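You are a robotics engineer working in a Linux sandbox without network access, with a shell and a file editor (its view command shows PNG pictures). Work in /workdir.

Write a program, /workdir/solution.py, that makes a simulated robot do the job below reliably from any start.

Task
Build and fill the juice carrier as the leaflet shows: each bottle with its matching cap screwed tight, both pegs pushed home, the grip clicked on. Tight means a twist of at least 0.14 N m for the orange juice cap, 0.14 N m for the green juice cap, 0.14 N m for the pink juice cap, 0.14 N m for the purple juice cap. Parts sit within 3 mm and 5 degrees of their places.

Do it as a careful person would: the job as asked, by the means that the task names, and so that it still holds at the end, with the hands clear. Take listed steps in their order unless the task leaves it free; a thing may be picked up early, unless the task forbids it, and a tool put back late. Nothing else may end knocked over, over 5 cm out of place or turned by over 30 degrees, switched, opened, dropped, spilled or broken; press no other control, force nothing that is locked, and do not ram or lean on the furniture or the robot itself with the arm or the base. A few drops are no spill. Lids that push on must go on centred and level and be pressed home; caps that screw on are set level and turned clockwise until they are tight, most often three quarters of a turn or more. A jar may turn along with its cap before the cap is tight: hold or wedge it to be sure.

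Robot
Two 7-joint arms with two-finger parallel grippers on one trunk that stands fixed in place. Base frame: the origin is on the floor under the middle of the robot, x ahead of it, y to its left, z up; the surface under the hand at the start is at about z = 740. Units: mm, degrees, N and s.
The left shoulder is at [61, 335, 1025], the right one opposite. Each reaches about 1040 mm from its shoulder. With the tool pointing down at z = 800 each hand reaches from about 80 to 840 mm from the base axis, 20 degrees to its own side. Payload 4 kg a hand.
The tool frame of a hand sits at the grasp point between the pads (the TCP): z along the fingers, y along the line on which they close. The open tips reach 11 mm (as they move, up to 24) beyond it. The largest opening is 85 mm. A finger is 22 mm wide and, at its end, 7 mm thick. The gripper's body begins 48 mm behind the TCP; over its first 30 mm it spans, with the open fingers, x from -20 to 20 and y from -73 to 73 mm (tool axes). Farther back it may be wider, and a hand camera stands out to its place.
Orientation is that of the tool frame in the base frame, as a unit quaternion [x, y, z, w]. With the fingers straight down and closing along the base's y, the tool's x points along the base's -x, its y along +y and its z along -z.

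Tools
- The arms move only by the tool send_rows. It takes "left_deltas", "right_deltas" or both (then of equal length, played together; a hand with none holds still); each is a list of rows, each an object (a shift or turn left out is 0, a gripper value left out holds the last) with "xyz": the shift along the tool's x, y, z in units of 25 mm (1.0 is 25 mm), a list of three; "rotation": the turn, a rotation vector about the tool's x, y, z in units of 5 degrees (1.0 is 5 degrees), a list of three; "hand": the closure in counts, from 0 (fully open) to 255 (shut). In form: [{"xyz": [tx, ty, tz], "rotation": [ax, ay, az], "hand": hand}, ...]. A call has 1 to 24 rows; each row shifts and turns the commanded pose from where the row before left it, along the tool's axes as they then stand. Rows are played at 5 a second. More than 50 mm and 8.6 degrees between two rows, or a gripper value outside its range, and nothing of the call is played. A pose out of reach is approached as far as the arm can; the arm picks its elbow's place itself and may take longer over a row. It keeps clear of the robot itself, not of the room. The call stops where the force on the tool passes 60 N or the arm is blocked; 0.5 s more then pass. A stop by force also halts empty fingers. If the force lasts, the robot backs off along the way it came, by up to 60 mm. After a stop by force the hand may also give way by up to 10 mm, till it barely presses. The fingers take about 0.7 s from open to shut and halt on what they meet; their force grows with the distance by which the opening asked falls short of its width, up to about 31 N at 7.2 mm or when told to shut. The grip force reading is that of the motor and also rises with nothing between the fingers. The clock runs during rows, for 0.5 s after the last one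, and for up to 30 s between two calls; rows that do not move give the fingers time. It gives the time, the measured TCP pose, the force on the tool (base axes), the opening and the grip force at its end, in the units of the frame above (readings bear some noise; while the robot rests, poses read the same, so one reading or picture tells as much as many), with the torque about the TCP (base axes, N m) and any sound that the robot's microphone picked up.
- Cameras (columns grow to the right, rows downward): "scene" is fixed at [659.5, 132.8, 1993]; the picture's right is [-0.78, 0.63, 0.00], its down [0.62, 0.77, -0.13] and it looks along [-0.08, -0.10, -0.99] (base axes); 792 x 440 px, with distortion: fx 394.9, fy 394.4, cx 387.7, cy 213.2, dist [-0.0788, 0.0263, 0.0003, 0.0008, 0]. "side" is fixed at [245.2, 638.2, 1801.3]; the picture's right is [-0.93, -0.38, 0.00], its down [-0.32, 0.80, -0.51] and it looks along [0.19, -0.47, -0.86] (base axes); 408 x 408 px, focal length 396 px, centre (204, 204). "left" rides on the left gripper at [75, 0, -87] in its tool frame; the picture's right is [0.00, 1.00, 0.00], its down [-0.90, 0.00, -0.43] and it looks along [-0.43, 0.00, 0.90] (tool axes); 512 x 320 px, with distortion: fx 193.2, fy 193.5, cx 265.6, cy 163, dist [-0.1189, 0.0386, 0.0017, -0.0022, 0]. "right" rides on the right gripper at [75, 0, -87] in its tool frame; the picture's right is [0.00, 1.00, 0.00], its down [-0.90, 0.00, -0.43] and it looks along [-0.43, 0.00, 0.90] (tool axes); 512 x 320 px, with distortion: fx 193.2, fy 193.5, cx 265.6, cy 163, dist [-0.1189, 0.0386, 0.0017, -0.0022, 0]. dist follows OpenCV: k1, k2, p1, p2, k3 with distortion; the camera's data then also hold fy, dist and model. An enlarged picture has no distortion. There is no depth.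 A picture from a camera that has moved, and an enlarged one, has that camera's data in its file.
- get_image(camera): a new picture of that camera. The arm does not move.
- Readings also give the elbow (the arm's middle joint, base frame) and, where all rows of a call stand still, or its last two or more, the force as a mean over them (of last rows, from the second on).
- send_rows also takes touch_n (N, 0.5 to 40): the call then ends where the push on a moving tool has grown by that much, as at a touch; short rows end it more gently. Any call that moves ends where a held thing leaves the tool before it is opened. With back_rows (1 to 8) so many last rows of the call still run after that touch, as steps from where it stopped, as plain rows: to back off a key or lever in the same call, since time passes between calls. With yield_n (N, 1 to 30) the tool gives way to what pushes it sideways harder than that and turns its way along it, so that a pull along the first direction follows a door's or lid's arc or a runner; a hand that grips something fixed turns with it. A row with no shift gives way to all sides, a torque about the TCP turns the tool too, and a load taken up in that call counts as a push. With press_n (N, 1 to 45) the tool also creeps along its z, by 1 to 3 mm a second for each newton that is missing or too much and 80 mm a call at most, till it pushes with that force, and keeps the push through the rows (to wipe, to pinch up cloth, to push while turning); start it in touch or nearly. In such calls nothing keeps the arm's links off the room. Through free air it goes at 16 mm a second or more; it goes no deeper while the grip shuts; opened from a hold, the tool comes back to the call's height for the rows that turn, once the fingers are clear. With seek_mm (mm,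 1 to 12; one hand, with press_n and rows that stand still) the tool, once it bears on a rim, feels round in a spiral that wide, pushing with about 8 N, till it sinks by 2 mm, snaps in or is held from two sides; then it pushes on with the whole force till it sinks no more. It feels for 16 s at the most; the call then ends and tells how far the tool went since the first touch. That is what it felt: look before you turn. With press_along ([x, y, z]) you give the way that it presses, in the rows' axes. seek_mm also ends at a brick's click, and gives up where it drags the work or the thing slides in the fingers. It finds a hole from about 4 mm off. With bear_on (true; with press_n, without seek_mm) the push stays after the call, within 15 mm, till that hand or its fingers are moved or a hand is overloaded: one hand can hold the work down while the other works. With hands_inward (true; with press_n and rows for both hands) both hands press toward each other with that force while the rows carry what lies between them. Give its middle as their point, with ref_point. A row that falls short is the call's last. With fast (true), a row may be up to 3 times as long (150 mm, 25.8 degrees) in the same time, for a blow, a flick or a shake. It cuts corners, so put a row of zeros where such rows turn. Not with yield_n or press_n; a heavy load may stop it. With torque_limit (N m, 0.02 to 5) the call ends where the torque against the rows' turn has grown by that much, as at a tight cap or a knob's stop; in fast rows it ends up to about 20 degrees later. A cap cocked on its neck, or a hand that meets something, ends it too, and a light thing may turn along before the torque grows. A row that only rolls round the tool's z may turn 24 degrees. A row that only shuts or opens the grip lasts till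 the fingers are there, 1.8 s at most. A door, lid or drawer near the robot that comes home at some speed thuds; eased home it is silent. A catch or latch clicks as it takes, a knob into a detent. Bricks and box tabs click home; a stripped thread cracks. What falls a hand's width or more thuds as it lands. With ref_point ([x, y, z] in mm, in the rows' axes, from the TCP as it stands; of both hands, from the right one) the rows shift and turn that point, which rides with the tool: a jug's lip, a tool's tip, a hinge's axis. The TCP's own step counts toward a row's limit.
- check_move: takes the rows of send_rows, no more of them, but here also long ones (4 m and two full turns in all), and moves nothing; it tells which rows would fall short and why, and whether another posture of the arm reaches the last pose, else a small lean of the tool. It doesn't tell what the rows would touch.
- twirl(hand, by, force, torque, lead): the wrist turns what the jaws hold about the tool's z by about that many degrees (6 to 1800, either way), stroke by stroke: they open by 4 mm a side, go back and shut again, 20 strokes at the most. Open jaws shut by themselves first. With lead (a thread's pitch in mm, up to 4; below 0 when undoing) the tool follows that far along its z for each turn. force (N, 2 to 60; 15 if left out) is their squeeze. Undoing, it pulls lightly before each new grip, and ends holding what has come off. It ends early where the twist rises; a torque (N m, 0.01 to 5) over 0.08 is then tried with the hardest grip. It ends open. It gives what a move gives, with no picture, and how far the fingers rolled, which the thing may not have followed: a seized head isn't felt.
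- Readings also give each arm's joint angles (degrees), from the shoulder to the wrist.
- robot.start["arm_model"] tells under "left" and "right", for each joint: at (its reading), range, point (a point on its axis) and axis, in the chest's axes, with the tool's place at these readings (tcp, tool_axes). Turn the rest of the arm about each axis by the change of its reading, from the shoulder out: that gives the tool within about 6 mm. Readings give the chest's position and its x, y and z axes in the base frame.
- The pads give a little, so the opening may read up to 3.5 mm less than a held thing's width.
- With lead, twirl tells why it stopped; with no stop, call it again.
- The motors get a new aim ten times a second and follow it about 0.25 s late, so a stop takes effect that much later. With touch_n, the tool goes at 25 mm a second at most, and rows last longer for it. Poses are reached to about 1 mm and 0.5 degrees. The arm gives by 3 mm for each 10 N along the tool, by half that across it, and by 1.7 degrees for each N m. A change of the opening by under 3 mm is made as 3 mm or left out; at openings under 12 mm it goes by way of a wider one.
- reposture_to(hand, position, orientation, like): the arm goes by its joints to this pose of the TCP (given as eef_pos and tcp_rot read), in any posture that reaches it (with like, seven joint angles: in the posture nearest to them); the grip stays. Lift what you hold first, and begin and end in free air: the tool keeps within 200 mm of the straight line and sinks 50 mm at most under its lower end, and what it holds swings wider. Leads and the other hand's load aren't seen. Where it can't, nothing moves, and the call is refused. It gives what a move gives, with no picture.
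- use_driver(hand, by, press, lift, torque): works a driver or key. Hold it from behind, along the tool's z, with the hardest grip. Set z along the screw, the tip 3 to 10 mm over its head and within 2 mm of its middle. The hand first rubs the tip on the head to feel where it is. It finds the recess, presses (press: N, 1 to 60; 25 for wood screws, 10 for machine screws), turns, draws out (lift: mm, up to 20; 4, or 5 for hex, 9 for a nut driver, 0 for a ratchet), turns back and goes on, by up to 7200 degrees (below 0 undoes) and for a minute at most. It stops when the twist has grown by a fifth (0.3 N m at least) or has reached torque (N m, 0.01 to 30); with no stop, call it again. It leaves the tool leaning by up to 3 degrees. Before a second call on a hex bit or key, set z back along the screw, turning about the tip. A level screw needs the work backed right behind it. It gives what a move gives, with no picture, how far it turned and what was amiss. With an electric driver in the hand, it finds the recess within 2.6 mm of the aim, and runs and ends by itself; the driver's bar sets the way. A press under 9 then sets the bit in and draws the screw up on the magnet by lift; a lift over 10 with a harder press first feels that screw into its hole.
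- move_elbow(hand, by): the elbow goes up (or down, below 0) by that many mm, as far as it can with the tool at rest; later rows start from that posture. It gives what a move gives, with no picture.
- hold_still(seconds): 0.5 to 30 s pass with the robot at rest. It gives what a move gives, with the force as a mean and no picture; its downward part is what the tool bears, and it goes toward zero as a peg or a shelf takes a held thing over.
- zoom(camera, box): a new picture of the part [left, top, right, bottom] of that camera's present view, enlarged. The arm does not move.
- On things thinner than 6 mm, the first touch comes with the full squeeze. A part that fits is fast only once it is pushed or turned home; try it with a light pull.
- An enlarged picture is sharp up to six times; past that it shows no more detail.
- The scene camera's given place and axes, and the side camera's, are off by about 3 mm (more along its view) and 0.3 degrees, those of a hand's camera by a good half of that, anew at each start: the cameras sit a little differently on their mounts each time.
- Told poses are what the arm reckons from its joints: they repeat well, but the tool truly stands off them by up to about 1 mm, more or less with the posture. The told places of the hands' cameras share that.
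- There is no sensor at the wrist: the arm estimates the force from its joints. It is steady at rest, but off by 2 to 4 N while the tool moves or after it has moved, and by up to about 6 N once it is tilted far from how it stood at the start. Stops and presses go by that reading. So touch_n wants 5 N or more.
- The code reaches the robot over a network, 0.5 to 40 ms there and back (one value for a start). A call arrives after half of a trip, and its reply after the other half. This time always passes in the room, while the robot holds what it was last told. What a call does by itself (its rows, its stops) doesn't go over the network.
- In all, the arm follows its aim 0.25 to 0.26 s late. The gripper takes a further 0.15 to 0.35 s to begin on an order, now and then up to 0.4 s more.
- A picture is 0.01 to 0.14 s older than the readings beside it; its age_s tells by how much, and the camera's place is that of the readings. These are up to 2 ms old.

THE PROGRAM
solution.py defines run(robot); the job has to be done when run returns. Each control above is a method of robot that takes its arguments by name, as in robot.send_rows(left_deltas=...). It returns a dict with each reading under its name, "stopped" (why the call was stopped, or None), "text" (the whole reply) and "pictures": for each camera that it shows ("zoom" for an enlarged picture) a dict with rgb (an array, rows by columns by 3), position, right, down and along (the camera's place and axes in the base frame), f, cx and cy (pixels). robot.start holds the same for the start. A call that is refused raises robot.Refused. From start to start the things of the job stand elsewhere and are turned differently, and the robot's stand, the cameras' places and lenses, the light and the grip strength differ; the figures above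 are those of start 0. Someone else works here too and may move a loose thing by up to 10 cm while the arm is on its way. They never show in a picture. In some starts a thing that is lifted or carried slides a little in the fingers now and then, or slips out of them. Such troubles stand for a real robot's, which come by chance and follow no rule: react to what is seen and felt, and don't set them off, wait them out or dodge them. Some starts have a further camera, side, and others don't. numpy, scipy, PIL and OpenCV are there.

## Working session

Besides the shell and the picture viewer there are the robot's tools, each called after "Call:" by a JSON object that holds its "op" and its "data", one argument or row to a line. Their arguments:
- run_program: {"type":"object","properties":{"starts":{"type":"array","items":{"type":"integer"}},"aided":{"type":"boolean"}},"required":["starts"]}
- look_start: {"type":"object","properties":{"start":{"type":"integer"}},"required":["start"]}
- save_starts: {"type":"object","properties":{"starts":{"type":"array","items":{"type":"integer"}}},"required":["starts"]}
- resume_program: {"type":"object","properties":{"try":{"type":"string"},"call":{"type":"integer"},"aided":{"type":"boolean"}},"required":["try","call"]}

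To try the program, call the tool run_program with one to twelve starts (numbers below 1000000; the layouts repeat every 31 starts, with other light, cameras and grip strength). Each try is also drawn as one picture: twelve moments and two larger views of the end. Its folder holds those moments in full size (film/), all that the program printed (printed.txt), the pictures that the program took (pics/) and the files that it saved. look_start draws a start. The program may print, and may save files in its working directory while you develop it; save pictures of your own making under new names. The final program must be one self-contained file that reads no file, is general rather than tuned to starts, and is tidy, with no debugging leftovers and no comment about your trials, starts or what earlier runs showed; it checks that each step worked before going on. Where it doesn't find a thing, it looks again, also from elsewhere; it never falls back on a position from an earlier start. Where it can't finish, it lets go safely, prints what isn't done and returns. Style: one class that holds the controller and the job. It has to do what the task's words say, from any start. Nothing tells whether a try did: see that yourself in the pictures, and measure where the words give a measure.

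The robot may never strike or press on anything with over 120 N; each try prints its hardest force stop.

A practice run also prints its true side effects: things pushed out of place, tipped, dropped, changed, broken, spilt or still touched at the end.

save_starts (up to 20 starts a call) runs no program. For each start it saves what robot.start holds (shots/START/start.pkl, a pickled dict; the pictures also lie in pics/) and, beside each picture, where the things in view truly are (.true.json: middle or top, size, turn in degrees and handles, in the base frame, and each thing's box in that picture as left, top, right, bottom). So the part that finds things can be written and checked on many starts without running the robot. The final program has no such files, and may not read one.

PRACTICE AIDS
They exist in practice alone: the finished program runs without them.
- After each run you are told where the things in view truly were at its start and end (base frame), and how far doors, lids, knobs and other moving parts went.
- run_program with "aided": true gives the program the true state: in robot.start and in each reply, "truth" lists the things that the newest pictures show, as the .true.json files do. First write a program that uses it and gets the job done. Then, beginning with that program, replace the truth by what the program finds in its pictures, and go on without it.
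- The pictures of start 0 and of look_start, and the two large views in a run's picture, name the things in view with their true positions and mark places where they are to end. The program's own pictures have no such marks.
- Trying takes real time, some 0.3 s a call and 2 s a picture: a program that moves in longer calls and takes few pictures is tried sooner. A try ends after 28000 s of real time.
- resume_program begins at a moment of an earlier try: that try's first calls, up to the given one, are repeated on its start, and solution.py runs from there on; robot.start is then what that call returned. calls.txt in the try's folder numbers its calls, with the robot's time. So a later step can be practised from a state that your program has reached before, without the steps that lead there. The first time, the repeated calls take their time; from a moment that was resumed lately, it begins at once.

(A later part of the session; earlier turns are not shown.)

```bash
cd /workdir && cat src/b_find.py src/c_parts.py
```

```text
# ------------------------------------------------------------------ finding things

def top_view(views, low, high, level, scale):
    """Pictures from one place, redrawn as one that looks straight down on that part of the table."""
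    eye = place_of(views[0]["pose"])
    x, y = np.meshgrid(*[np.arange(high[k] - scale / 2, low[k], -scale) for k in (0, 1)], indexing="ij")
    points = np.dstack([x, y, np.full_like(x, level)])
    rgb, known = np.zeros(points.shape, np.float32), np.zeros(x.shape, bool)
    for view in views:
        uv = project(view, points)
        local = apply(inv(view["pose"]), points)
        inside = (uv > 1).all(2) & (uv < np.array(view["rgb"].shape[1::-1]) - 2).all(2)
        inside &= norm(local[..., :2], axis=2) < 2 * local[..., 2]
        part = sample(view["rgb"].astype(np.float32), uv)
        if (inside & known).any():
            part *= rgb[inside & known].mean(0) / part[inside & known].mean(0)
        rgb[inside], known = part[inside], known | inside
    rgb[~known] = np.median(rgb[known], axis=0)
    return as_view({"rgb": rgb.clip(0, 255).astype(np.uint8), "position": eye, "right": -Y, "down": -X, "along": -Z,
                    "f": (eye[2] - level) / scale, "cx": (high[1] - eye[1]) / scale, "cy": (high[0] - eye[0]) / scale})


def paint_map(view, paint):
    """How well (0 to 1) each pixel fits a colour."""
    if paint not in view["paints"]:
        view["paints"][paint] = np.prod([(np.minimum(value - low, high - value) / soft + 1).clip(0, 1) for
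                                         value, (low, high), soft in zip(view["colours"], paint, (4, 0.08, 0.1))], 0)
    return view["paints"][paint]


def fill(image, uv, value):
    cv2.fillConvexPoly(image, cv2.convexHull((16 * uv.clip(-1e4, 1e4)).astype(np.int32)), value, cv2.LINE_8, 4)


def blank_out(view, model, pose, margin=2.5):
    """Marks the pixels that show a body as accounted for."""
    for piece in model["pieces"]:
        grown = apply(pose, (piece[:, None] + margin * np.r_[np.eye(3), -np.eye(3)]).reshape(-1, 3))
        if ((grown - place_of(view["pose"])) @ view["pose"][:3, 2]).min() > 5:
            fill(view["vacant"], project(view, grown), 0)


def match(view, parts, pose, reach):
    """Lays the outlines of coloured parts (model, paint, pose in the group) over the picture, up to reach (mm) aside.

    Returns the best score and its pose. The score is the share of the right colours inside less that just outside.
    """
    paints = list({paint: None for _, paint, _ in parts})
    pieces = [(apply(pose @ place, piece), 255 if k in model["bare"] else paints.index(paint) + 1)
              for model, paint, place in parts for k, piece in enumerate(model["pieces"])]
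    corners = np.vstack([points for points, _ in pieces])
    middle = (corners.min(0) + corners.max(0)) / 2
    depths = (corners - place_of(view["pose"])) @ view["pose"][:3, 2]
    pixel, uv = depths.mean() / view["f"], project(view, corners)
    if depths.min() < 30 or np.ptp(uv, axis=0).max() > 1500:
        return -1.0, pose
    halo, reach = int(7 / pixel) + 1, int(reach / pixel)
    low = uv.min(0) - halo - 1
    size = (np.ptp(uv, axis=0) + 2 * halo + 4).astype(int)
    labels = np.zeros(size[::-1], np.uint8)
    for points, label in sorted(pieces, key=lambda piece: piece[0][:, 2].max()):
        fill(labels, project(view, points) - low, label)
    around = (cv2.dilate(labels, np.ones((2 * halo + 1,) * 2)) > 0) & (cv2.dilate(labels, np.ones((3, 3))) == 0)
    painted = max(1, ((labels > 0) & (labels < 255)).sum())
    window = np.array([[1, 0, reach - low[0]], [0, 1, reach - low[1]]]), tuple((size + 2 * reach).tolist())
    score = 0
    for label, paint in enumerate(paints, 1):
        found = cv2.warpAffine(paint_map(view, paint), *window) * cv2.warpAffine(view["vacant"], *window)
        weights = ((labels == label) / painted - around / around.sum()).astype(np.float32)
        score = score + cv2.matchTemplate(found, weights, cv2.TM_CCORR)
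    _, best, _, shift = cv2.minMaxLoc(score)
    return best, frame(point_under(view, project(view, middle) + shift - reach, middle[2]) - middle) @ pose


def settle(view, parts, rest, pose, reach, sweep):
    """Matches a group that rests in that way near the pose, then fits its first part's edges.

    Returns the pose and its merit: 1 for a thing in plain sight, about half of that for a half hidden one.
    """
    pivot = pose @ inv(rest) @ frame(apply(rest, parts[0][0]["middle"]))
    score, pose = max((match(view, parts, moved(pose, pivot, (0, 0, 0, 0, 0, angle)), reach)
                       for angle in {-sweep, 0, sweep}), key=lambda found: found[0])
    result = fit(parts[0][0], pose, [view], (reach / 5, reach / 5, 0.05, 0.01, 0.01, 0.01 + sweep), frame(place_of(pose)),
                 [(model, pose @ place) for model, _, place in parts[1:]])
    return result["pose"], score * (0.1 + 1.1 * result["support"])


def search(view, parts, rest, yaws):
    """Pose and merit of the best match anywhere on the table, for a group that rests at that height and lean."""
    corners = apply(rest, np.vstack([apply(place, model["corners"]) for model, _, place in parts]))
    middle, size = (corners.min(0) + corners.max(0)) / 2, norm(np.ptp(corners, axis=0)[:2])
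    pixels = size * view["f"] / (view["pose"][2, 3] - middle[2])
    mass = np.max([paint_map(view, paint) for _, paint, _ in parts], 0) * view["vacant"]
    inner, outer = [cv2.blur(cv2.blur(mass, (n, n)), (n, n)) for n in (int(0.4 * pixels) | 1, int(pixels) | 1)]
    contrast, best, tried = inner - outer, (rest, 0.0), 0
    while best[1] < 0.7 and tried < 5 and contrast.max() > 0.06:
        peak = cv2.minMaxLoc(contrast)[3]
        cv2.circle(contrast, peak, int(0.6 * pixels) + 1, 0, -1)
        place = point_under(view, peak, middle[2])
        if (WORK_AREA[0] < place[:2]).all() and (place[:2] < WORK_AREA[1]).all():
            tried += 1
            score, pose = max((match(view, parts, frame(place, yaw) @ frame(-middle) @ rest, 10 + size / 5)
                               for yaw in yaws), key=lambda found: found[0])
            if score > 0.75 * best[1]:
                found = settle(view, parts, rest, pose, 8 + size / 25, np.ptp(yaws[:2]) / 3)
                best = max(best, found, key=lambda found: found[1])
    return best


def paint_share(view, model, paint, pose, others):
    """How much of what the picture should show of a body has its colour."""
    points = apply(pose, 0.9 * model["skin"] + 0.1 * model["middle"])
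    uv = project(view, points)
    shown = (uv > 0).all(1) & (uv < view["rgb"].shape[1::-1]).all(1)
    shown[shown] = unhidden(points[shown], place_of(view["pose"]), [*others, *view["covers"]])
    return sample(paint_map(view, paint), uv[shown][None]).mean() if shown.any() else 0.0


def colour_cloud(views, paint, grid, others):
    """For each point of the grid, how far the pictures speak for (1) or against (-2) a thing of that colour there."""
    cloud, points = np.zeros(grid.shape[:3]), grid.reshape(-1, *grid.shape[2:])
    for view in views:
        eye, size = place_of(view["pose"]), view["rgb"].shape[1::-1]
        known = skins([*others, *view["covers"]])
        uv = project(view, known).round().astype(int)
        inside = (uv >= 0).all(1) & (uv < size).all(1) & ((known - eye) @ view["pose"][:3, 2] > 20)
        depth = np.full(size[::-1], 1e4, np.float32)
        np.minimum.at(depth, tuple(uv[inside].T[::-1]), norm(known[inside] - eye, axis=1))
        depth = cv2.erode(depth, np.ones((int(7 * view["f"] / norm(points.mean((0, 1)) - eye)) | 1,) * 2))
        uv = project(view, points)
        shown = (uv > 0).all(2) & (uv < size).all(2) & (norm(points - eye, axis=2) < sample(depth, uv) + 5)
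        found = paint_map(view, paint)
        worth = sample(found * (0.15 + 0.85 * view["vacant"]) - 2 * (1 - found), uv)
        cloud += np.where(shown, worth, -0.1).reshape(cloud.shape) / len(views)
    return cloud


def cloud_poses(model, cloud, grid):
    """Different poses in which the model fills the cloud's brightest part, the best first."""
    rng, count, step = np.random.default_rng(0), 240, grid[1, 0, 0, 0] - grid[0, 0, 0, 0]
    points = skins([(shape(piece), np.eye(4)) for k, piece in enumerate(model["pieces"]) if k not in model["bare"]])
    points = points[rng.permutation(len(points))[:160]] - model["middle"]
    radius = norm(points, axis=1).max()
    bright = gaussian_filter(cloud.clip(0), 1.5).ravel() ** 4 + 1e-12
    places = grid.reshape(-1, 3)[rng.choice(cloud.size, count, p=bright / bright.sum())]
    square = Rotation.create_group("O")[rng.integers(24, size=count)]
    turns = (Rotation.from_rotvec(np.outer(rng.uniform(0, 2 * np.pi, count), Z)) * square).as_matrix()
    for blur, stride in ((3, 0.5), (2, 0.3), (1.2, 0.15), (0.7, 0.06), (0.5, 0.03)):
        table = gaussian_filter(cloud, blur)
        for _ in range(5):
            scale = stride * np.r_[0, rng.uniform(0.1, 1, 15)][:, None]
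            spins = rng.standard_normal((count, 16, 3)) * scale * rng.choice((0.1, 1), (count, 16, 3))
            tried = Rotation.from_rotvec(spins.reshape(-1, 3)).as_matrix().reshape(count, 16, 3, 3) @ turns[:, None]
            spots = places[:, None] + radius / 2 * scale * rng.standard_normal((count, 16, 3))
            index = (points @ tried.swapaxes(2, 3) + spots[:, :, None] - grid[0, 0, 0]) / step
            scores = map_coordinates(table, np.moveaxis(index, -1, 0), order=1, cval=-1).mean(2) - 0.002 * spots[..., 2]
            best = np.arange(count), scores.argmax(1)
            turns, places = tried[best], spots[best]
    poses, outline = [], np.vstack([model["corners"], model["edges"][::5, 0]])
    for k in np.argsort(-scores[best]):
        pose = frame(places[k])
        pose[:3, :3] = turns[k]
        pose = pose @ frame(-model["middle"])
        if all(cKDTree(model["edges"][:, 0]).query(apply(inv(other) @ pose, outline))[0].max() > 2.6 for other in poses):
            poses.append(pose)
        if len(poses) == 14:
            break
    return poses


def locate(model, paint, views, spot, others, table):
    """Fits a body that lies in any way near the spot to pictures from several sides."""
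    radius = norm(model["bounds"][1] - model["middle"])
    step = (radius + 50) / 36
    axes = [spot[k] + step * np.arange(-36, 37) for k in (0, 1)] + [np.arange(table - 3 * step, table + radius + 140, step)]
    grid = np.stack(np.meshgrid(*axes, indexing="ij"), -1)
    cloud = np.where(grid[..., 2] > table - step, colour_cloud(views, paint, grid, others), -1)
    others = [(body, pose) for body, pose in others if norm(apply(pose, body["skin"]) - spot, axis=1).min() < 300]
    results = []
    for pose in cloud_poses(model, cloud, grid):
        for shift in (2.5, 1):
            result = fit(model, pose, views, [shift] * 3 + [min(8, 90 * shift / radius)] * 3,
                         pose @ frame(model["middle"]), others)
            pose = result["pose"]
        result["share"] = np.mean([paint_share(view, model, paint, pose, others) for view in views])
        if apply(pose, model["corners"])[:, 2].min() > table - 4:
            results.append(result)
    return max(results, key=lambda result: (result["support"] - 0.4) * result["count"] * result["share"], default=None)


def at_rest(model, pose, table):
    """The pose laid flat on the table, if it is so but for the error of measuring."""
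    normals = ConvexHull(apply(pose, model["corners"])).equations[:, :3]
    flat = about(apply(pose, model["middle"]), swing(normals[normals[:, 2].argmin()], -Z)) @ pose
    flat = frame((table - apply(flat, model["corners"])[:, 2].min()) * Z) @ flat
    return flat if norm(apply(flat - pose, model["corners"]), axis=1).max() < 3.5 else pose


def reads_upright(views, pose):
    """Whether the print on a green slat is the right way up: the gap between its words is then right of the middle."""
    sights = [unit(apply(inv(pose), place_of(view["pose"])))[1] for view in views]
    view, side = views[np.abs(sights).argmax()], np.sign(max(sights, key=abs))
    left, right = [sample(view["tones"], project(view, apply(pose, box(xs, (3 * side,), (14.5, 15.5))))[None])[..., 0].mean()
                   for xs in (side * np.arange(2.5, 8), -side * np.arange(2.5, 8))]
    return left > right

# ------------------------------------------------------------------ the robot and the kit

TABLE = 740.0
WORK_AREA = np.array([(285.0, -720.0), (1060.0, 720.0)])
SIDE = {"left": 1, "right": -1}
OTHER = {"left": "right", "right": "left"}
SHOULDER = np.array([61.0, 335.0, 1025.0])
WRIST = 309.5                  # from the TCP back to the wrist's middle
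ARM_SPAN = (262.0, 724.0)      # from the shoulder to the wrist
UPPER_ARM, FOREARM = 421.0, 314.5
EASY_TWIST = 15.0              # the last joint's angle from which it can turn equally far both ways
DOWN = np.diag([-1.0, 1, -1, 1])

# Poses of the tool from which its camera sees the origin.
SIGHTS = [frame(yaw=yaw) @ turn(lean * Y) @ DOWN @ frame(yaw=spin) @ frame(np.negative(spot))
          for yaw in range(0, 360, 30) for lean in (15, 35, 55) for spin in range(0, 360, 60)
          for spot in ((0, 0, 180), (-110, 0, 140), (0, 140, 150), (0, -140, 150))]

# Each model has its origin in the middle of its underside; boards lie along x.
MODELS = {
    "base": shape(box((-71.5, 71.5), (-72.9, 72.9), (0, 12)), *mirrored(
        box((63.3, 71.5), (-72.9, 72.9), (12, 78)),
        *mirrored(box((57.6, 63.3), (4.3, 58.9), (12, 78)), box((57.6, 63.3), (65.6, 72.9), (12, 78)),
                  box((3.5, 57.6), (4.5, 7.5), (12, 20)), box((3.5, 6.5), (7.5, 59), (12, 20)), axis=1))),
    "slat": shape(box((-63, 63), (-3, 3), (0, 30)), spacing=2.0),
    "divider": shape(box((-58, 58), (-3, 3), (0, 30)), *mirrored(box((4.5, 58), (-3, 3), (30, 60))), spacing=2.0),
    "handle": shape(*mirrored(box((3.5, 63), (-4, 4), (0, 30)),
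                              plate([(39.7, 139), (60.9, 139), (55.9, 165), (39.7, 165)], 8)),
                    box((-63, 63), (-4, 4), (30, 43.5)), box((-49, 49), (-4, 4), (43.5, 53)),
                    plate([(-63, 53), (63, 53), (63, 128), (60.9, 139), (-60.9, 139), (-63, 128)], 8),
                    plate([(-55.9, 165), (55.9, 165), (52, 185), (-52, 185)], 8), bevel=0.8),
    "peg": shape(box((-8.75, 8.75), (-7.9, 7.9), (0, 15.8)),
                 np.vstack([ring(3.9, -8.75, n=16), ring(3.9, -27, n=16), ring(2.1, -29.5, n=16)])[:, ::-1] + 7.9 * Z,
                 spacing=1.5, bevel=1.1),
    "grip": shape(box((-38, 38), (-9, 9), (14, 20)), *mirrored(box((-38, 38), (4.5, 9), (0, 14)), axis=1),
                  spacing=2.0, bevel=1.4),
    "bottle": shape(np.vstack([ring(9, 0, 14.5), ring(9, 84, 14.5), ring(15, 100)]),
                    np.vstack([ring(15, 100), ring(15, 117.7)]),
                    marks=[apply(frame(yaw=yaw), box((23.7,), (-16.8, 16.8), (42.5, 73))[[0, 2, 3, 1]])
                            for yaw in (0, 90, 180, 270)], bare=(1,)),
    "cap": shape(np.vstack([ring(18.2, 0, n=48), ring(18.2, 14, n=48)]), marks=[ring(15.2, 0, n=48)[::-1]],
                 spacing=2.0, bevel=0.9),
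    "rack": shape(box((-52, 52), (-158, 60), (0, 12)), *mirrored(
        *[box((0, 50), (y + s * 4, y + s * 9), (12, 22)) for y in range(-140, 1, 35) for s in (-1, 1)],
        *[box((0, 50), (40 + s * 5, 40 + s * 10), (12, 34)) for s in (-1, 1)]), spacing=4.0),
    "leaflet": shape(np.vstack([box((0, 170), (-210, 210), (0,)), box((148,), (-210, 210), (257,))]), spacing=8.0),
}
SYMMETRY = {"leaflet": 360, "rack": 360, "base": 180, "slat": 180, "divider": 180, "handle": 180, "peg": 360, "grip": 180, "bottle": 90, "cap": 30}

# The ranges of hue, chroma and lightness of each thing's colour, measured against the table's grey.
WOOD = ((3, 16), (0.3, 0.8), (-0.9, 0.5))
BROWN = ((-14, 1), (0.2, 0.6), (-2, -0.2))
PAINTS = {
    "base": WOOD, "plain slat": WOOD, "divider": WOOD, "handle": WOOD, "rack": BROWN, "peg": BROWN,
    "green slat": ((70, 112), (0.2, 2), (-2, 0.3)),
    "grip": ((-200, 200), (-1, 0.15), (-2, -0.44)),
    "leaflet": ((-200, 200), (-1, 0.25), (0.15, 2)),
    "orange cap": ((-4, 16), (0.85, 3), (-1, 0.5)), "orange bottle": ((-2, 22), (0.45, 3), (-0.6, 0.5)),
    "green cap": ((78, 112), (0.35, 3), (-1, 0.5)), "green bottle": ((28, 62), (0.25, 3), (-1, 0.5)),
    "pink cap": ((-66, -44), (0.35, 3), (-0.5, 0.5)), "pink bottle": ((-41, -15), (0.25, 3), (-0.5, 0.5)),
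    "purple cap": ((-145, -104), (0.25, 3), (-1, 0.5)), "purple bottle": ((-100, -64), (0.14, 3), (-1, 0.2)),
}

# Where the boards stand across the rack.
RACK_SLOTS = {"green slat 1": -140, "plain slat 1": -105, "green slat 2": -70, "plain slat 2": -35,
              "divider": 0, "handle": 40}

# The leaflet's view from above, in the frame of the carrier's base.
CELLS = {"purple": (-32, 33.2), "pink": (32, 33.2), "orange": (-32, -33.2), "green": (32, -33.2)}
WALL = 71.5                    # from the middle to the outside of a wall with a peg hole
PEG_SEAT = np.array([80.25, 0, 52.3])
PEGS = ("peg 1", "peg 2")
CAP_HEIGHT = 106.0             # of a tight cap's rim over its bottle's foot
KIT = ["leaflet", "base", "rack", *RACK_SLOTS, *[f"{colour} {kind}" for kind in ("cap", "bottle") for colour in CELLS],
       *PEGS, "grip"]


def kind_of(name):
    return next(word for word in name.split() if word in MODELS)


def model_of(name):
    return MODELS[kind_of(name)]


def paint_of(name):
    return PAINTS[name.rstrip(" 12")]


def yaws_of(name):
    """The turns in which a thing is searched for. The leaflet faces the robot."""
    if name == "leaflet":
        return np.arange(-30, 31, 6)
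    return np.arange(0, SYMMETRY[kind_of(name)], {"cap": 30, "bottle": 15, "peg": 15}.get(kind_of(name), 9))


def grasp(point, width, opening, yaw=0, pitch=0, roll=0, inset=7, cost=0.0, skew=0):
    """A hold with the pads on a point of a thing, that far (inset) from the finger tips.

    At yaw 0 the fingers come from above and close along the thing's y, with the camera on its -x side;
    pitch leans the hand towards +x. With roll the hand tips a board over in its slot, about the board's x,
    and with skew it turns a small thing on the table as the fingers close.
    "pose" is the tool's pose relative to the held thing, "pick" relative to the thing as it stands.
    """
    tip = gripper_boxes(width)[0, 1, 2]
    pose = frame(point, yaw) @ turn(pitch * Y) @ DOWN @ frame((inset - tip) * Z)
    return {"pose": pose, "pick": moved(pose, frame((*point[:2], 5)), (0, 0, 0, roll, 0, skew)), "width": width,
            "opening": opening + 2 * (point[2] - 5) * abs(np.radians(roll)), "slack": 3 + abs(skew) / 4,
            "cost": cost + (pitch / 30) ** 2 + (roll / 4) ** 2 + (skew / 15) ** 2}


def low_grasp(width, opening, yaw, pitch, x=0.0, skew=0):
    """A hold on a low thing, with the finger tips just over the table."""
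    height = 2.5 + 6 * np.cos(np.radians(pitch)) + 11 * abs(np.sin(np.radians(pitch)))
    return grasp((x, 0, height), width, opening, yaw, pitch, inset=6, skew=skew)


def bar_grasp(yaw, slant, spin, back):
    """A level hold on the handle's top bar, with the lower finger in the hand hole."""
    pose = frame(175 * Z, yaw + slant) @ turn(90 * Y) @ turn(spin * Z) @ frame(-back * Z)
    return {"pose": pose, "pick": pose, "width": 20, "opening": 30, "slack": 3, "cost": (slant / 18) ** 2 + back - 14}


LEANS = (0, 15, -15, 30, -30, 45, -45)
GRASPS = {
    "base": [grasp((64.5 * side, y, 66), 14, 40, yaw, pitch, inset=14, cost=abs(y) / 40)
             for side in (-1, 1) for y in (0, 28, -28) for yaw in (90, 270) for pitch in LEANS],
    "slat": [grasp((0, 0, 30 - depth / 2), 6, 16, yaw, 0, roll, depth / 2, (16 - depth) / 8)
             for yaw in (0, 180) for roll in (0, 5, -5) for depth in (16, 10)],
    "divider": [grasp((43 * side, 0, 53), 6, 16, 90 - 90 * side, pitch, roll)
                for side in (-1, 1) for pitch in (0, 10, 20) for roll in (0, 4, -4, 8, -8)],
    "handle": [bar_grasp(yaw, slant, spin, back) for yaw in (90, 270) for spin in (90, 270)
               for slant, back in ((0, 14), (14, 14), (-14, 14), (28, 14), (-28, 14), (0, 20))],
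    "bottle": [grasp((0, 0, 110), 28, 60, yaw, pitch, inset=8) for yaw in range(0, 360, 30) for pitch in LEANS],
    "cap": [low_grasp(37, 62, yaw, 0) for yaw in range(0, 360, 30)],
    "peg": [low_grasp(16, 40, 180, pitch, 5) for pitch in (-28, -36)],
    "grip": [grasp((0, 0, 14), 18, 42, yaw, pitch, inset=6) for yaw in (0, 180) for pitch in LEANS],
}


# Holds that only serve to move a thing to another place on the table.
ROUGH_GRASPS = {
    **GRASPS,
    "cap": [low_grasp(37, 62, yaw, pitch) for yaw in range(0, 360, 20) for pitch in (0, 12, 24, 36)],
    "peg": [low_grasp(width, width + 30, yaw, pitch, x, skew) for pitch in (0, 20, -20, 35, 45, 55)
            for width, yaw, x in ((16, 0, 0), (16, 180, 0), (38, 90, -10), (38, 270, -10))
            for skew in ((0, 15, -15, 30, -30) if width == 16 else (0, 12, -12))],
    "grip": GRASPS["grip"] + [low_grasp(width, opening, yaw + side, pitch, 0, skew) for side in (0, 180)
                              for width, opening, yaw, skews in ((18, 60, 0, (0, 20, -20, 35, -35)), (76, 85, 90, (0,)))
                              for pitch in (0, 20, -20, 35, 45, 55) for skew in skews],
}

# Lines on which a fallen part can be pinched: a point, the direction, the width, and the least depth of the pads past it.
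PINCH_LINES = {
    "slat": [((x, 0, 15), Z, 30, 1.5) for x in (-40, 40)] + [((x, 0, z), Y, 6, 1.5) for x in (-40, 0, 40) for z in (8, 22)],
    "divider": [((x, 0, 30), Z, 60, 1.5) for x in (-25, 25)] + [((x, 0, z), Y, 6, 1.5) for x in (-43, 43) for z in (8, 52)],
    "bottle": [((0, 0, 55), Y, 47, 8)],
    "cap": [((0, 0, 7), Y, 37, 1.5)],
    "peg": [((0, 0, 7.9), Y, 16, -2.5)],
    "grip": [((0, 0, 10), X, 76, -2.5), ((0, 0, 12), Y, 18, 1.5)],
}

# The turns that leave a part looking the same, and those onto a side on which it can be laid on its way up.
SAME_TURNS = {"slat": [180 * X], "peg": [90 * X, 180 * X, 270 * X], "bottle": [90 * Z],
              "cap": [yaw * Z for yaw in range(15, 180, 15)]}
SIDE_TURNS = {"slat": [90 * X, -90 * X], "divider": [90 * X, -90 * X], "grip": [90 * X, -90 * X], "cap": [90 * Y, -90 * Y]}


def same_poses(name, pose):
    turns = [] if name.startswith("green slat") else SAME_TURNS.get(kind_of(name), [])
    return [pose, *[pose @ about(model_of(name)["middle"], turn(rotvec)) for rotvec in turns]]


@functools.cache
def pinches(kind):
    """Holds from all sides, for a part that has fallen."""
    holds = []
    for (point, axis, width, least), pitch, yaw, inset, aside in itertools.product(
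            PINCH_LINES[kind], range(0, 360, 15), (0, 180), (-2.5, 1.5, 3.5, 8, 14), (0, 7.5, -7.5)):
        tip = gripper_boxes(width)[0, 1, 2]
        pose = frame(point) @ swing(Y, axis) @ turn(pitch * Y) @ frame((0, 0, inset - tip), yaw) @ frame(aside * X)
        if inset >= least and box_distance(apply(inv(pose), MODELS[kind]["skin"][::2]), gripper_boxes(width + 6)) > 2:
            holds.append({"pose": pose, "pick": pose, "width": width, "opening": min(85, width + 24), "slack": 4,
                          "cost": abs(aside) / 8 + max(0, 8 - inset) / 3})
    return holds
```

```bash
cd /workdir && sed -n 1,290p src/d_arm.py
```

```text
def tool_pose(numbers):
    """The tool's pose from six numbers: its place, its lean from straight down (two) and its twist."""
    return frame(numbers[:3]) @ turn((*numbers[3:5], 0)) @ frame(yaw=numbers[5]) @ DOWN


def arm_vector(hand, pose):
    return place_of(pose) - WRIST * pose[:3, 2] - SHOULDER * (1, SIDE[hand], 1)


def is_level(pose):
    return pose[2, 2] > -0.3


def posture(hand, pose):
    """The seven joint angles that reach the pose with the elbow at its highest."""
    mirror = np.array([1, SIDE[hand], 1])
    x, y, z = arm_vector(hand, pose) * mirror
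    span = np.clip(norm((x, y, z)), UPPER_ARM - FOREARM + 1, UPPER_ARM + FOREARM - 1)
    bend = np.arccos((span ** 2 - UPPER_ARM ** 2 - FOREARM ** 2) / (2 * UPPER_ARM * FOREARM))
    lean = np.arctan2(np.hypot(x, y), z) - np.arctan2(FOREARM * np.sin(bend), UPPER_ARM + FOREARM * np.cos(bend))
    heading, lean, bend = np.degrees([np.arctan2(y, x), lean, bend])
    forearm = frame(yaw=heading) @ turn((lean + bend) * Y)
    r = forearm[:3, :3].T @ (pose[:3, :3] * np.outer(mirror, mirror))
    sign = -1 if is_level(pose) else 1
    wrist = np.degrees([np.arctan2(sign * r[1, 2], sign * r[0, 2]), sign * np.arccos(np.clip(r[2, 2], -1, 1)),
                        np.arctan2(-sign * r[2, 1], sign * r[2, 0])])
    return np.r_[-heading, lean, 0, bend, wrist]


def tool_numbers(hand, pose):
    """The inverse of tool_pose, with the twist inside the range of that hand's last joint."""
    lean = unit(np.cross(-Z, pose[:3, 2])) * np.degrees(np.arccos(np.clip(-pose[2, 2], -1, 1)))
    joints = posture(hand, pose)
    near = SIDE[hand] * (180 - joints[0] - joints[6] + joints[4] * np.cos(np.radians(joints[1] + joints[3])))
    return np.r_[place_of(pose), lean[:2], near + wrap(yaw_of(turn(-lean) @ pose @ DOWN) - near)]


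def strain(hand, pose):
    """Zero for a comfortable pose, infinite for one out of reach."""
    span = norm(arm_vector(hand, pose))
    if not ARM_SPAN[0] <= span <= ARM_SPAN[1]:
        return np.inf
    joints = posture(hand, pose)
    heading, swing, bend, twist = np.abs(joints[[0, 4, 5, 6]] - (0, 0, 0, EASY_TWIST))
    if heading > 90 or swing > 135 or bend > 113 or twist > 150:
        return np.inf
    excess = np.array([span - 680, 320 - span, heading - 65, 12 - joints[1], swing - 90, bend - 100, 25 - bend, twist - 90])
    return ((excess.clip(0) / (30, 30, 8, 10, 20, 8, 10, 35)) ** 2).sum()


def within_reach(hand, pose, roomy=False):
    """The pose, shifted level as far as is needed; if roomy, also so that the elbow stays ahead of the shoulder."""
    arm = arm_vector(hand, pose)
    level = np.sqrt(max(np.clip(norm(arm), ARM_SPAN[0], ARM_SPAN[1]) ** 2 - arm[2] ** 2, 0))
    under_elbow = FOREARM ** 2 - (0.98 * UPPER_ARM - arm[2]) ** 2
    if roomy and under_elbow > 0:
        level = max(level, 0.2 * UPPER_ARM + np.sqrt(under_elbow))
    return frame(unit(arm * (1, 1, 0)) * (level - norm(arm[:2]))) @ pose


def upright_tool(hand, place, twist=0.0):
    """The tool pointing down at that place, turned by so much from the middle of its range."""
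    x, y, _ = np.asarray(place) - SHOULDER * (1, SIDE[hand], 1)
    return tool_pose([*place, 0, 0, np.degrees(np.arctan2(y, x)) + SIDE[hand] * (180 - EASY_TWIST + twist)])


def poses_between(hand, start, end, step=45.0):
    a, b = tool_numbers(hand, start), tool_numbers(hand, end)
    n = int(max(norm((b - a)[:3]) / step, (norm((b - a)[3:5]) + abs(b[5] - a[5])) / 8)) + 1
    return [tool_pose(a + (b - a) * (k + 1) / n) for k in range(n)]


def rows_along(start, poses):
    steps = [inv(a) @ b for a, b in zip([start, *poses], poses)]
    return [{"xyz": (place_of(s) / 25).tolist(), "rotation": (rotvec_of(s) / 5).tolist()} for s in steps]


def closure(gap):
    return int(np.clip(round((85.1 - gap) * 3), 0, 255))


@functools.cache
def gripper_body(gap, boxes=None):
    """The gripper, or its first so many boxes, as a body that hides things and stands in the way."""
    return shape(*[box(*(bounds + np.outer((-1.5, 1.5), X + Z)).T) for bounds in gripper_boxes(gap)[:boxes]], spacing=5.0)


def arm_line(hand, pose):
    """Points along the middle of the arm, from the elbow to the gripper."""
    heading, lean = posture(hand, pose)[:2]
    elbow = frame(SHOULDER, -heading) @ turn(lean * Y) @ frame(UPPER_ARM * Z)
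    joints = [place_of(elbow) * (1, SIDE[hand], 1), apply(pose, -WRIST * Z), apply(pose, -170 * Z)]
    return np.vstack([np.linspace(a, b, 6) for a, b in zip(joints, joints[1:])])


def arms_apart(poses):
    return cKDTree(arm_line("left", poses["left"])).query(arm_line("right", poses["right"]))[0].min()


def from_above(pose, hold, table):
    """Whether the hand comes from above and stays over the table in that hold on a thing with that pose."""
    tool = pose @ hold["pose"]
    return tool[2, 2] < -0.49 and lowest_point(tool, hold["width"]) > table + 0.4


def partners(name, tool, gap):
    """The holds in which a hand can take over a board from the other one, whose tool has that pose on it."""
    points = skins([(gripper_body(gap + 16), tool)])[::3]
    return [{**hold, "opening": 26} for hold in GRASPS[kind_of(name)] if hold["cost"] < 0.5
            and abs(hold["pose"][:3, 2] @ tool[:3, 2]) < 0.3
            and box_distance(apply(inv(hold["pose"]), points), gripper_boxes(26)) > 8]


class Setback(Exception):
    """An attempt has failed in a way that may be tried again."""


class CarrierJob:
    """Controls both arms and does the job."""

    def __init__(self, robot):
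        self.robot = robot
        self.reading = dict(robot.start)
        self.table = TABLE
        self.things = {name: frame((0, y, 12)) for name, y in RACK_SLOTS.items()}
        self.things["rack"] = frame()                      # pose of each thing that was found and is not in a hand
        self.racked = list(RACK_SLOTS)                     # the boards that stand in the rack
        self.built = []                                    # the parts that are in the carrier
        self.astray = {}                                   # parts that may have fallen, with where they last were
        self.held = {hand: None for hand in SIDE}          # name and pose in the tool frame
        self.grip_gap = {hand: 0.0 for hand in SIDE}       # the opening at the last grip
        self.origin = None                                 # where the held thing stood
        self.finished = []                                 # the steps done that do not add a part
        self.sounds = []
        self.scene_error, self.tiles, self.top = None, {}, None
        self.aim = {hand: self.tool(hand) for hand in SIDE}
        self.aim_checks = {hand: 1 for hand in SIDE}
        self.lens = {camera: as_view(picture) for camera, picture in robot.start["pictures"].items()}
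        self.mount = {hand: inv(self.tool(hand)) @ self.lens[hand]["pose"] for hand in SIDE}
        self.mount_error = {hand: None for hand in SIDE}

    # -------------------------------------------------------------- readings and plain moves

    def call(self, control, **arguments):
        reply = getattr(self.robot, control)(**arguments)
        self.reading.update(reply)
        self.sounds += [line for line in reply["text"].splitlines() if line.startswith("heard")]
        return reply

    def tool(self, hand):
        pose = frame(self.reading[f"{hand}_eef_pos"])
        pose[:3, :3] = Rotation.from_quat(self.reading[f"{hand}_tcp_rot"]).as_matrix()
        return pose

    def gap(self, hand):
        return self.reading[f"{hand}_finger_gap"]

    def force(self, hand):
        return np.array(self.reading[f"{hand}_wrist_force"], float)

    def reset_aim(self, hand):
        self.aim[hand], self.aim_checks[hand] = self.tool(hand), 1

    def follow(self, hand, poses, gap=None, **options):
        """Moves through the poses. Returns whether the hand got to the last one."""
        for first in range(0, len(poses), 24):
            part = poses[first:first + 24]
            rows = rows_along(self.aim[hand], part)
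            if gap is not None:
                rows[0]["hand"] = closure(gap)
            reply = self.call("send_rows", **{f"{hand}_deltas": rows}, **options)
            self.aim[hand] = part[-1]
            if reply["stopped"]:
                self.reset_aim(hand)
            self.check_hold(hand)
            if reply["stopped"]:
                return False
        error = inv(self.aim[hand]) @ self.tool(hand)
        if norm(place_of(error)) > 4 or norm(rotvec_of(error)) > 2:
            self.reset_aim(hand)
            return False
        if not options and norm(place_of(error)) < 1.5:
            # Rows start from the robot's own aim, which is only known as the mean of where the tool stops.
            self.aim_checks[hand] += 1
            share = 1 / min(self.aim_checks[hand], 8)
            self.aim[hand] = self.aim[hand] @ frame(share * place_of(error)) @ turn(share * rotvec_of(error))
        return True

    def check_hold(self, hand):
        if self.held[hand] and self.gap(hand) < self.grip_gap[hand] - 3:
            name = self.held[hand][0]
            self.lose(name)
            raise Setback(f"the {name} slipped out of the fingers")

    def slide(self, hand, goal, step=45.0, **options):
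        """A straight move that ends at rest."""
        return self.follow(hand, poses_between(hand, self.aim[hand], goal, step) + [goal], **options)

    def slide_both(self, goals, step):
        paths = {hand: poses_between(hand, self.aim[hand], goals[hand], step) for hand in SIDE}
        count = max(len(path) for path in paths.values())
        reply = self.call("send_rows", **{f"{hand}_deltas": rows_along(self.aim[hand], path) + [{}] * (count - len(path))
                                          for hand, path in paths.items()})
        self.aim.update({hand: self.tool(hand) for hand in SIDE} if reply["stopped"] else goals)
        return not reply["stopped"]

    def set_gap(self, hand, gap):
        self.call("send_rows", **{f"{hand}_deltas": [{"hand": closure(gap)}]})

    # -------------------------------------------------------------- the room

    def pose(self, name):
        for hand, load in self.held.items():
            if load and load[0] == name:
                return self.tool(hand) @ load[1]
        return self.things[name]

    def group(self, name):
        """The things that move as one with the named one."""
        if name == "base":
            return ["base", *self.built]
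        return ["rack", *self.racked] if name in ("rack", *self.racked) else [name]

    def note(self, name, pose):
        """Notes where a thing is. What stands in the base, or with it in the rack, goes along."""
        change = pose @ inv(self.things.setdefault(name, pose))
        for other in self.group(name):
            self.things[other] = change @ self.things[other]

    def is_loose(self, name):
        return name in self.things and name not in ("base", *self.racked, *self.built)

    def lose(self, name):
        """Notes that a thing is no longer known to be where it was."""
        if name != "base":
            self.astray[name] = self.pose(name)
        self.things.pop(name, None)
        self.built = [other for other in self.built if other != name]
        self.held = {hand: None if load and load[0] == name else load for hand, load in self.held.items()}

    def bodies(self, *skipped):
        """Model and pose of everything in the room and in the hands, but for the named things."""
        names = [*self.things, *[load[0] for load in self.held.values() if load]]
        return [(model_of(name), self.pose(name)) for name in names if name not in skipped]

    def gripper(self, hand):
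        return gripper_body(round(self.gap(hand))), self.tool(hand)

    def obstacles(self, *skipped):
        return skins(self.bodies(*skipped))

    def clearance(self, tool, gap, points, load=None):
        """Free distance round the gripper, and round what it holds, at that pose."""
        local = apply(inv(tool), points)
        near = (np.abs(local[:, 0] - 24) < 110) & (np.abs(local[:, 1]) < 105) & (local[:, 2] < 56)
        result = min(30, lowest_point(tool, gap) - self.table + 8, box_distance(local[near], gripper_boxes(gap)))
        if load:
            model, pose = model_of(load[0]), tool @ load[1]
            result = min(result, box_distance(apply(inv(pose), points), model["bounds"][None]),
                         apply(pose, model["corners"])[:, 2].min() - self.table + 8)
        return result

    def crowding(self, tool, width, opening, points):
        """The cost of coming to that pose with the fingers so far open, and of closing them to the width."""
        free = min(self.clearance(tool @ frame(-back * Z), opening, points) for back in (0, 20, 45, 85))
        return np.inf if free < 0.5 or lowest_point(tool, width) < self.table - 0.5 else 6 * max(0, 1 - free / 8) ** 2

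    def route(self, hand, goal, gap):
        """A way to the goal that keeps clear of everything. A load is kept low, and goes round things rather than over."""
        start, load = self.aim[hand], self.held[hand]
        points = np.vstack([self.obstacles(load and load[0])[::3], skins([self.gripper(OTHER[hand])])])
        ends = [(self.clearance(pose, gap, points, load), place_of(pose)) for pose in (start, goal)]
        way, floor = (place_of(goal) - place_of(start)) * (1, 1, 0), min(start[2, 3], goal[2, 3])
        track = [start, *poses_between(hand, start, goal, 30)]

        def lifted(pose, height):
            return within_reach(hand, frame((height - pose[2, 3]) * Z) @ pose, norm(way) > 250)

        def lowest(pose):
            margin = min(22, *[free - 2 + 0.3 * norm((place - place_of(pose))[:2]) for free, place in ends])
            heights = np.arange(floor if load else pose[2, 3], 1300, 15)
            return next((z for z in heights if self.clearance(lifted(pose, z), gap, points, load) >= margin), 1300)

        options = []
        for bow in (0, 0.2, -0.2, 0.4, -0.4) if norm(way) > 150 else (0,):
            bulge = bow * np.outer(np.sin(np.linspace(0, np.pi, len(track))), np.cross(Z, way))
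            poses = [frame(aside) @ pose for aside, pose in zip(bulge, track)][1:-1]
            heights = np.array([start[2, 3], *[lowest(pose) for pose in poses], goal[2, 3]])
            heights[1:-1] = np.max([heights[:-2], heights[1:-1], heights[2:]], 0)
```

```bash
cd /workdir && sed -n 290,540p src/d_arm.py
```

```text
            heights[1:-1] = np.max([heights[:-2], heights[1:-1], heights[2:]], 0)
            heights = np.minimum(np.maximum.accumulate(heights), np.maximum.accumulate(heights[::-1])[::-1])[1:-1]
            if not poses:
                return [goal, goal]
            first, last = [within_reach(hand, frame(max(0, z - pose[2, 3]) * Z) @ pose)
                           for pose, z in ((start, heights[0]), (goal, heights[-1]))]
            corners = [first, first, *[lifted(pose, z) for pose, z in zip(poses, heights)], last, last, goal, goal]
            options.append((heights.mean() + 60 * abs(bow) + 5 * (heights.max() - 1150).clip(0), corners))
            if not load and heights.max() < 1150:
                break
        corners = min(options, key=lambda option: option[0])[1]
        return sum([poses_between(hand, a, b) for a, b in zip([start, *corners], corners)], [])

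    def travel(self, hand, goal, gap=None):
        if not self.follow(hand, self.route(hand, goal, max(self.gap(hand), gap or 0)), gap):
            if self.reading["stopped"] or not self.slide(hand, goal):
                raise Setback(f"the {hand} hand did not get to its goal")

    def reposture(self, hand, goal):
        """Goes to a pose in free air by the joints, and so ends with the elbow up and the wrist unwound."""
        self.call("reposture_to", hand=hand, position=place_of(goal).tolist(), like=posture(hand, goal).tolist(),
                  orientation=Rotation.from_matrix(goal[:3, :3]).as_quat().tolist())
        self.reset_aim(hand)
        self.check_hold(hand)

    def prepare(self, hand, goal):
        """Brings the arm into a posture from which plain moves lead to the goal."""
        def raised(pose):
            return within_reach(hand, frame((1090 - pose[2, 3]) * Z) @ pose, True)

        joints, best = np.array(self.reading[f"{hand}_joint angles"]), posture(hand, self.tool(hand))
        if joints[1] < 0 or np.abs(joints - best).max() > 100 or is_level(self.aim[hand]):
            self.slide(hand, raised(self.aim[hand]))
            self.reposture(hand, raised(upright_tool(hand, place_of(self.aim[hand]))))
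        if is_level(goal):
            self.travel(hand, raised(upright_tool(hand, place_of(goal) - 100 * goal[:3, 2])))
            self.reposture(hand, raised(goal))

    def reach(self, hand, goal):
        """Takes the empty hand to a pose, with the other one out of the way."""
        self.park(OTHER[hand])
        self.prepare(hand, goal)
        self.travel(hand, within_reach(hand, goal), 85)

    def park(self, hand):
        """Takes the hand out to its own side, out of the other's way and out of the pictures."""
        rest = upright_tool(hand, (260, 730 * SIDE[hand], 1000))
        if norm(place_of(self.aim[hand]) - place_of(rest)) > 10:
            self.prepare(hand, rest)
            self.travel(hand, rest, 85)

    # -------------------------------------------------------------- looking

    def picture(self, camera, points=None, margin=12.0):
        """A new picture, enlarged to the points with that margin (mm) round them."""
        lens = dict(self.lens[camera])
        if camera in SIDE:
            lens["pose"] = self.tool(camera) @ self.mount[camera]
        size = np.array(lens["rgb"].shape[1::-1])
        picture = None
        if points is not None:
            uv = project(lens, np.vstack([points + margin * d for d in np.r_[np.eye(3), -np.eye(3)]]))
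            low, high = uv.min(0).clip(0, size), uv.max(0).clip(0, size)
            finest = lens["f"] / (3.2 * norm(points.mean(0) - place_of(lens["pose"])))
            half = size / 2 * max(((high - low) / size).max(), finest, 1 / 5)
            if half[0] < 0.45 * size[0]:
                middle = ((low + high) / 2).clip(half, size - half)
                corners = np.r_[middle - half, middle + half].round().astype(int).tolist()
                picture = self.call("zoom", camera=camera, box=corners)["pictures"]["zoom"]
        picture = picture or self.call("get_image", camera=camera)["pictures"][camera]
        if camera not in SIDE:
            return as_view(picture)
        tool, error = self.tool(camera), self.mount_error[camera]
        view = as_view(picture, np.eye(4) if error is None else tool @ error @ inv(tool))
        view["covers"] = [(gripper_body(round(self.gap(camera)), 16), tool), self.gripper(OTHER[camera])]
        return view

    def vantage(self, hand, points, worth, *skipped):
        """The pose from which that hand's camera best sees the points. worth rates (0 to 1) the directions to it."""
        middle, other = points.mean(0), OTHER[hand]
        covers = [*self.bodies(*skipped), self.gripper(other)]
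        swept = [(self.gripper(other)[0], self.tool(other) @ frame(yaw=yaw)) for yaw in range(0, 360, 60)]
        obstacles, best = skins([*self.bodies(), *swept])[::3], (np.inf, None)
        tools = [frame(middle) @ sight for sight in SIGHTS]
        costs = [strain(hand, tool) + 15 * (1 - worth(unit(place_of(tool @ self.mount[hand]) - middle))) for tool in tools]
        for cost, tool in sorted(zip(costs, tools), key=lambda option: option[0]):
            if cost >= best[0]:
                break
            if arms_apart({hand: tool, other: self.aim[other]}) > 230 and self.clearance(tool, 85, obstacles) >= 30:
                cost += 15 * (1 - unhidden(points, place_of(tool @ self.mount[hand]), covers).mean())
                cost += len(poses_between(hand, self.aim[hand], tool)) / 10
                best = min(best, (cost, tool), key=lambda option: option[0])
        return best[1]

    def overview(self):
        """A sharp view of the whole table, pieced together from enlarged pictures of the scene camera."""
        for hand in sorted(SIDE, key=lambda hand: -SIDE[hand] * self.aim[hand][1, 3]):
            self.park(hand)
        whole = self.picture("scene")
        size = np.array(whole["rgb"].shape[1::-1])
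        tile = size * min(1, 1.25 * whole["f"] / (whole["pose"][2, 3] - self.table))
        uv = project(whole, box(np.arange(300, 1000, 25), np.arange(-680, 700, 25), (self.table, self.table + 80)))
        uv = uv[(uv > 0).all(1) & (uv < size).all(1)]
        low, high = np.minimum(uv.min(0), size - tile), np.maximum(uv.max(0) - tile, 0)
        counts = np.ceil((high - low).clip(0) / (0.92 * tile)).astype(int) + 1
        for corner in itertools.product(*[np.linspace(low[k], high[k], counts[k]) for k in (0, 1)]):
            inside = ((uv > corner) & (uv < corner + tile)).all(1)
            left, top, right, bottom = corners = np.r_[corner, corner + tile].astype(int).tolist()
            tones = whole["tones"][top:bottom, left:right]
            if inside.any() and (corner not in self.tiles or norm(tones - self.tiles[corner][0], axis=2).max() > 0.2):
                self.tiles[corner] = tones, as_view(self.call("zoom", camera="scene", box=corners)["pictures"]["zoom"])
        view = top_view([whole, *[view for _, view in self.tiles.values()]], (200, -800), (1250, 800), self.table, 1.25)
        return view if self.scene_error is None else {**view, "pose": self.scene_error @ view["pose"]}

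    def find(self, view, name):
        """Searches a picture for a thing. Returns whether it was found; if not, it stays where it was last seen."""
        old = self.things.get(name)
        parts = [(model_of(other), paint_of(other), np.eye(4) if other == name else inv(old) @ self.things[other])
                 for other in self.group(name)]
        period = SYMMETRY[kind_of(name)] if len(parts) == 1 or name != "base" else 180
        yaws = yaws_of(name) if len(parts) == 1 else yaws_of("rack")
        pose, merit = search(view, parts, frame(self.table * Z), yaws)
        self.found(name, view, pose, merit)
        sure = merit > (0.45 if name == "grip" else 0.25)       # shadows have the grip's colour
        if sure:
            if old is not None:
                pose = pose @ frame(yaw=period * round((yaw_of(old) - yaw_of(pose)) / period))
            if old is None or norm(place_of(pose) - place_of(old)) > 6 or norm(rotvec_of(inv(old) @ pose)) > 15:
                self.note(name, pose)
            for model, _, place in parts:
                blank_out(view, model, pose @ place)
        return sure

    def survey(self, wanted):
        """Finds everything on the table anew, as things may have been moved. The wanted thing has to be found."""
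        view = self.overview()
        changed = norm(view["tones"] - (self.top or view)["tones"], axis=2) > 0.2
        self.top = view
        for name in KIT:
            if name not in (*self.built, *self.racked, *self.astray):
                self.find(view, name)
        for name in ("base", "rack", *self.astray, wanted):
            if name not in self.things or self.things[name][2, 3] < self.table - 50:
                if not (name in self.astray and self.hunt(name, view, changed) or self.find(view, name)):
                    self.look_around(name)
                self.astray.pop(name, None)

    def hunt(self, name, top, changed):
        """Searches for a part that may have fallen, however it lies. Returns whether it was found."""
        model, paint = model_of(name), paint_of(name)
        radius = norm(model["bounds"][1] - model["middle"])
        mass = cv2.GaussianBlur(paint_map(top, paint) * (top["vacant"] + changed), (0, 0), radius / 4)
        spots = []
        while len(spots) < 3 and mass.max() > 0.08:
            peak = cv2.minMaxLoc(mass)[3]
            cv2.circle(mass, peak, int(radius + 30), 0, -1)
            spots.append(point_under(top, peak, self.table + 20))
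        spots.insert(1, np.r_[apply(self.astray[name], model["middle"])[:2], self.table + 40])
        for spot in spots:
            views = self.views_round(spot, radius + 45)
            for view, other in itertools.product(views, self.things):
                if paint_of(other) == paint:
                    blank_out(view, model_of(other), self.things[other])
            result = len(views) > 1 and locate(model, paint, views, spot, self.bodies(), self.table)
            self.hunted(name, views, spot, result)
            if result and result["support"] > 0.5 and result["share"] > 0.35:
                pose = at_rest(model, result["pose"], self.table)
                if name.startswith("green slat") and not reads_upright(views, pose):
                    pose = pose @ about(model["middle"], turn(180 * X))
                self.things[name] = max(same_poses(name, pose), key=lambda pose: pose[2, 2])
                return True
        return False

    def hunted(self, name, views, spot, result):
        pass

    def views_round(self, spot, radius):
        """Pictures of a place from three sides, by the hand that is nearer to it."""
        hand, views = "left" if spot[1] > 0 else "right", []
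        self.park(OTHER[hand])
        for _ in range(3):
            rays = [unit(place_of(view["pose"]) - spot) for view in views]
            tool = self.vantage(hand, spot + ring(radius / 2, 10), lambda ray: min([1, *norm(ray - rays, axis=1)] if rays else ray[2:]))
            if tool is not None:
                self.reach(hand, tool)
                views.append(self.picture(hand, spot[None], radius))
        return views

    def look_around(self, name):
        """Searches for a thing that the scene camera does not show with the hands' cameras."""
        likely = "right" if kind_of(name) in ("cap", "bottle") else "left"
        for hand in (likely, OTHER[likely]):
            for x, y, twist in ((650, 330, 0), (450, 400, 90), (450, 150, -90), (650, 60, 0), (600, 560, 0)):
                self.reach(hand, upright_tool(hand, (x, y * SIDE[hand], 1030), twist))
                view = self.picture(hand)
                for model, pose in self.bodies(*self.group(name)) + view["covers"]:
                    blank_out(view, model, pose, 4)
                if self.find(view, name):
                    return
        raise Setback(f"the {name} is nowhere to be seen")

    def found(self, name, view, pose, merit):
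        pass

    def corners(self, *names):
        return np.vstack([apply(self.pose(name), model_of(name)["corners"]) for name in names])

    def refine(self, name, views, shift, angle):
        """Fits a standing thing to pictures, up to about that shift and turn from where it is thought to be."""
        model, near = model_of(name), np.array([shift, shift, 0.7, 0.05, 0.05, angle])
        result = fit_twice(model, self.pose(name), views, near, near * (3, 3, 1, 1, 1, 2),
                           frame(apply(self.pose(name), model["middle"])), self.bodies(name))
        result["share"] = paint_share(views[0], model, paint_of(name), result["pose"], self.bodies(name))
        self.seen(name, views, result)
        return result

    def calibrate(self, hand):
        """Finds how the hand's camera sits on its mount, from views of the base from all round."""
        shots, self.mount_error[hand] = [], None
        for twist, height in ((-100, 170), (0, 215), (100, 170)):
            place = place_of(self.pose("base")) + height * Z
            self.reach(hand, upright_tool(hand, place, twist))
            view = self.picture(hand, self.corners("base"))
            rough = self.refine("base", [view], 4, 2)
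            result = fit(MODELS["base"], rough["pose"], [view], (1, 1, 1, 0.4, 0.4, 0.4), view["pose"])
            self.seen("base", [view], result)
            if result["support"] < 0.35:
                raise Setback("the base is not where it should be")
            shots.append((self.tool(hand), *result["matches"][0]))
        base, camera = self.pose("base"), frame(place_of(self.mount[hand]))

        def unpack(v):
            return moved(np.eye(4), camera, v[:6]), base @ frame(v[6:9], v[9])

        def residuals(v):
            error, pose = unpack(v)
            parts = [np.r_[v[:6], v[8]] / (2, 2, 2, 0.3, 0.3, 0.3, 1)]
            for tool, view, points, uv, normal, weight in shots:
                shown = project({**view, "pose": tool @ error @ inv(tool) @ view["pose"]}, apply(pose, points))
                parts.append(((shown - uv) * normal).sum(1) * np.sqrt(weight))
            return np.concatenate(parts)

        solution = least_squares(residuals, np.zeros(10))
        self.mount_error[hand], self.things["base"] = unpack(solution.x)

    def seen(self, name, views, result):
        pass
```

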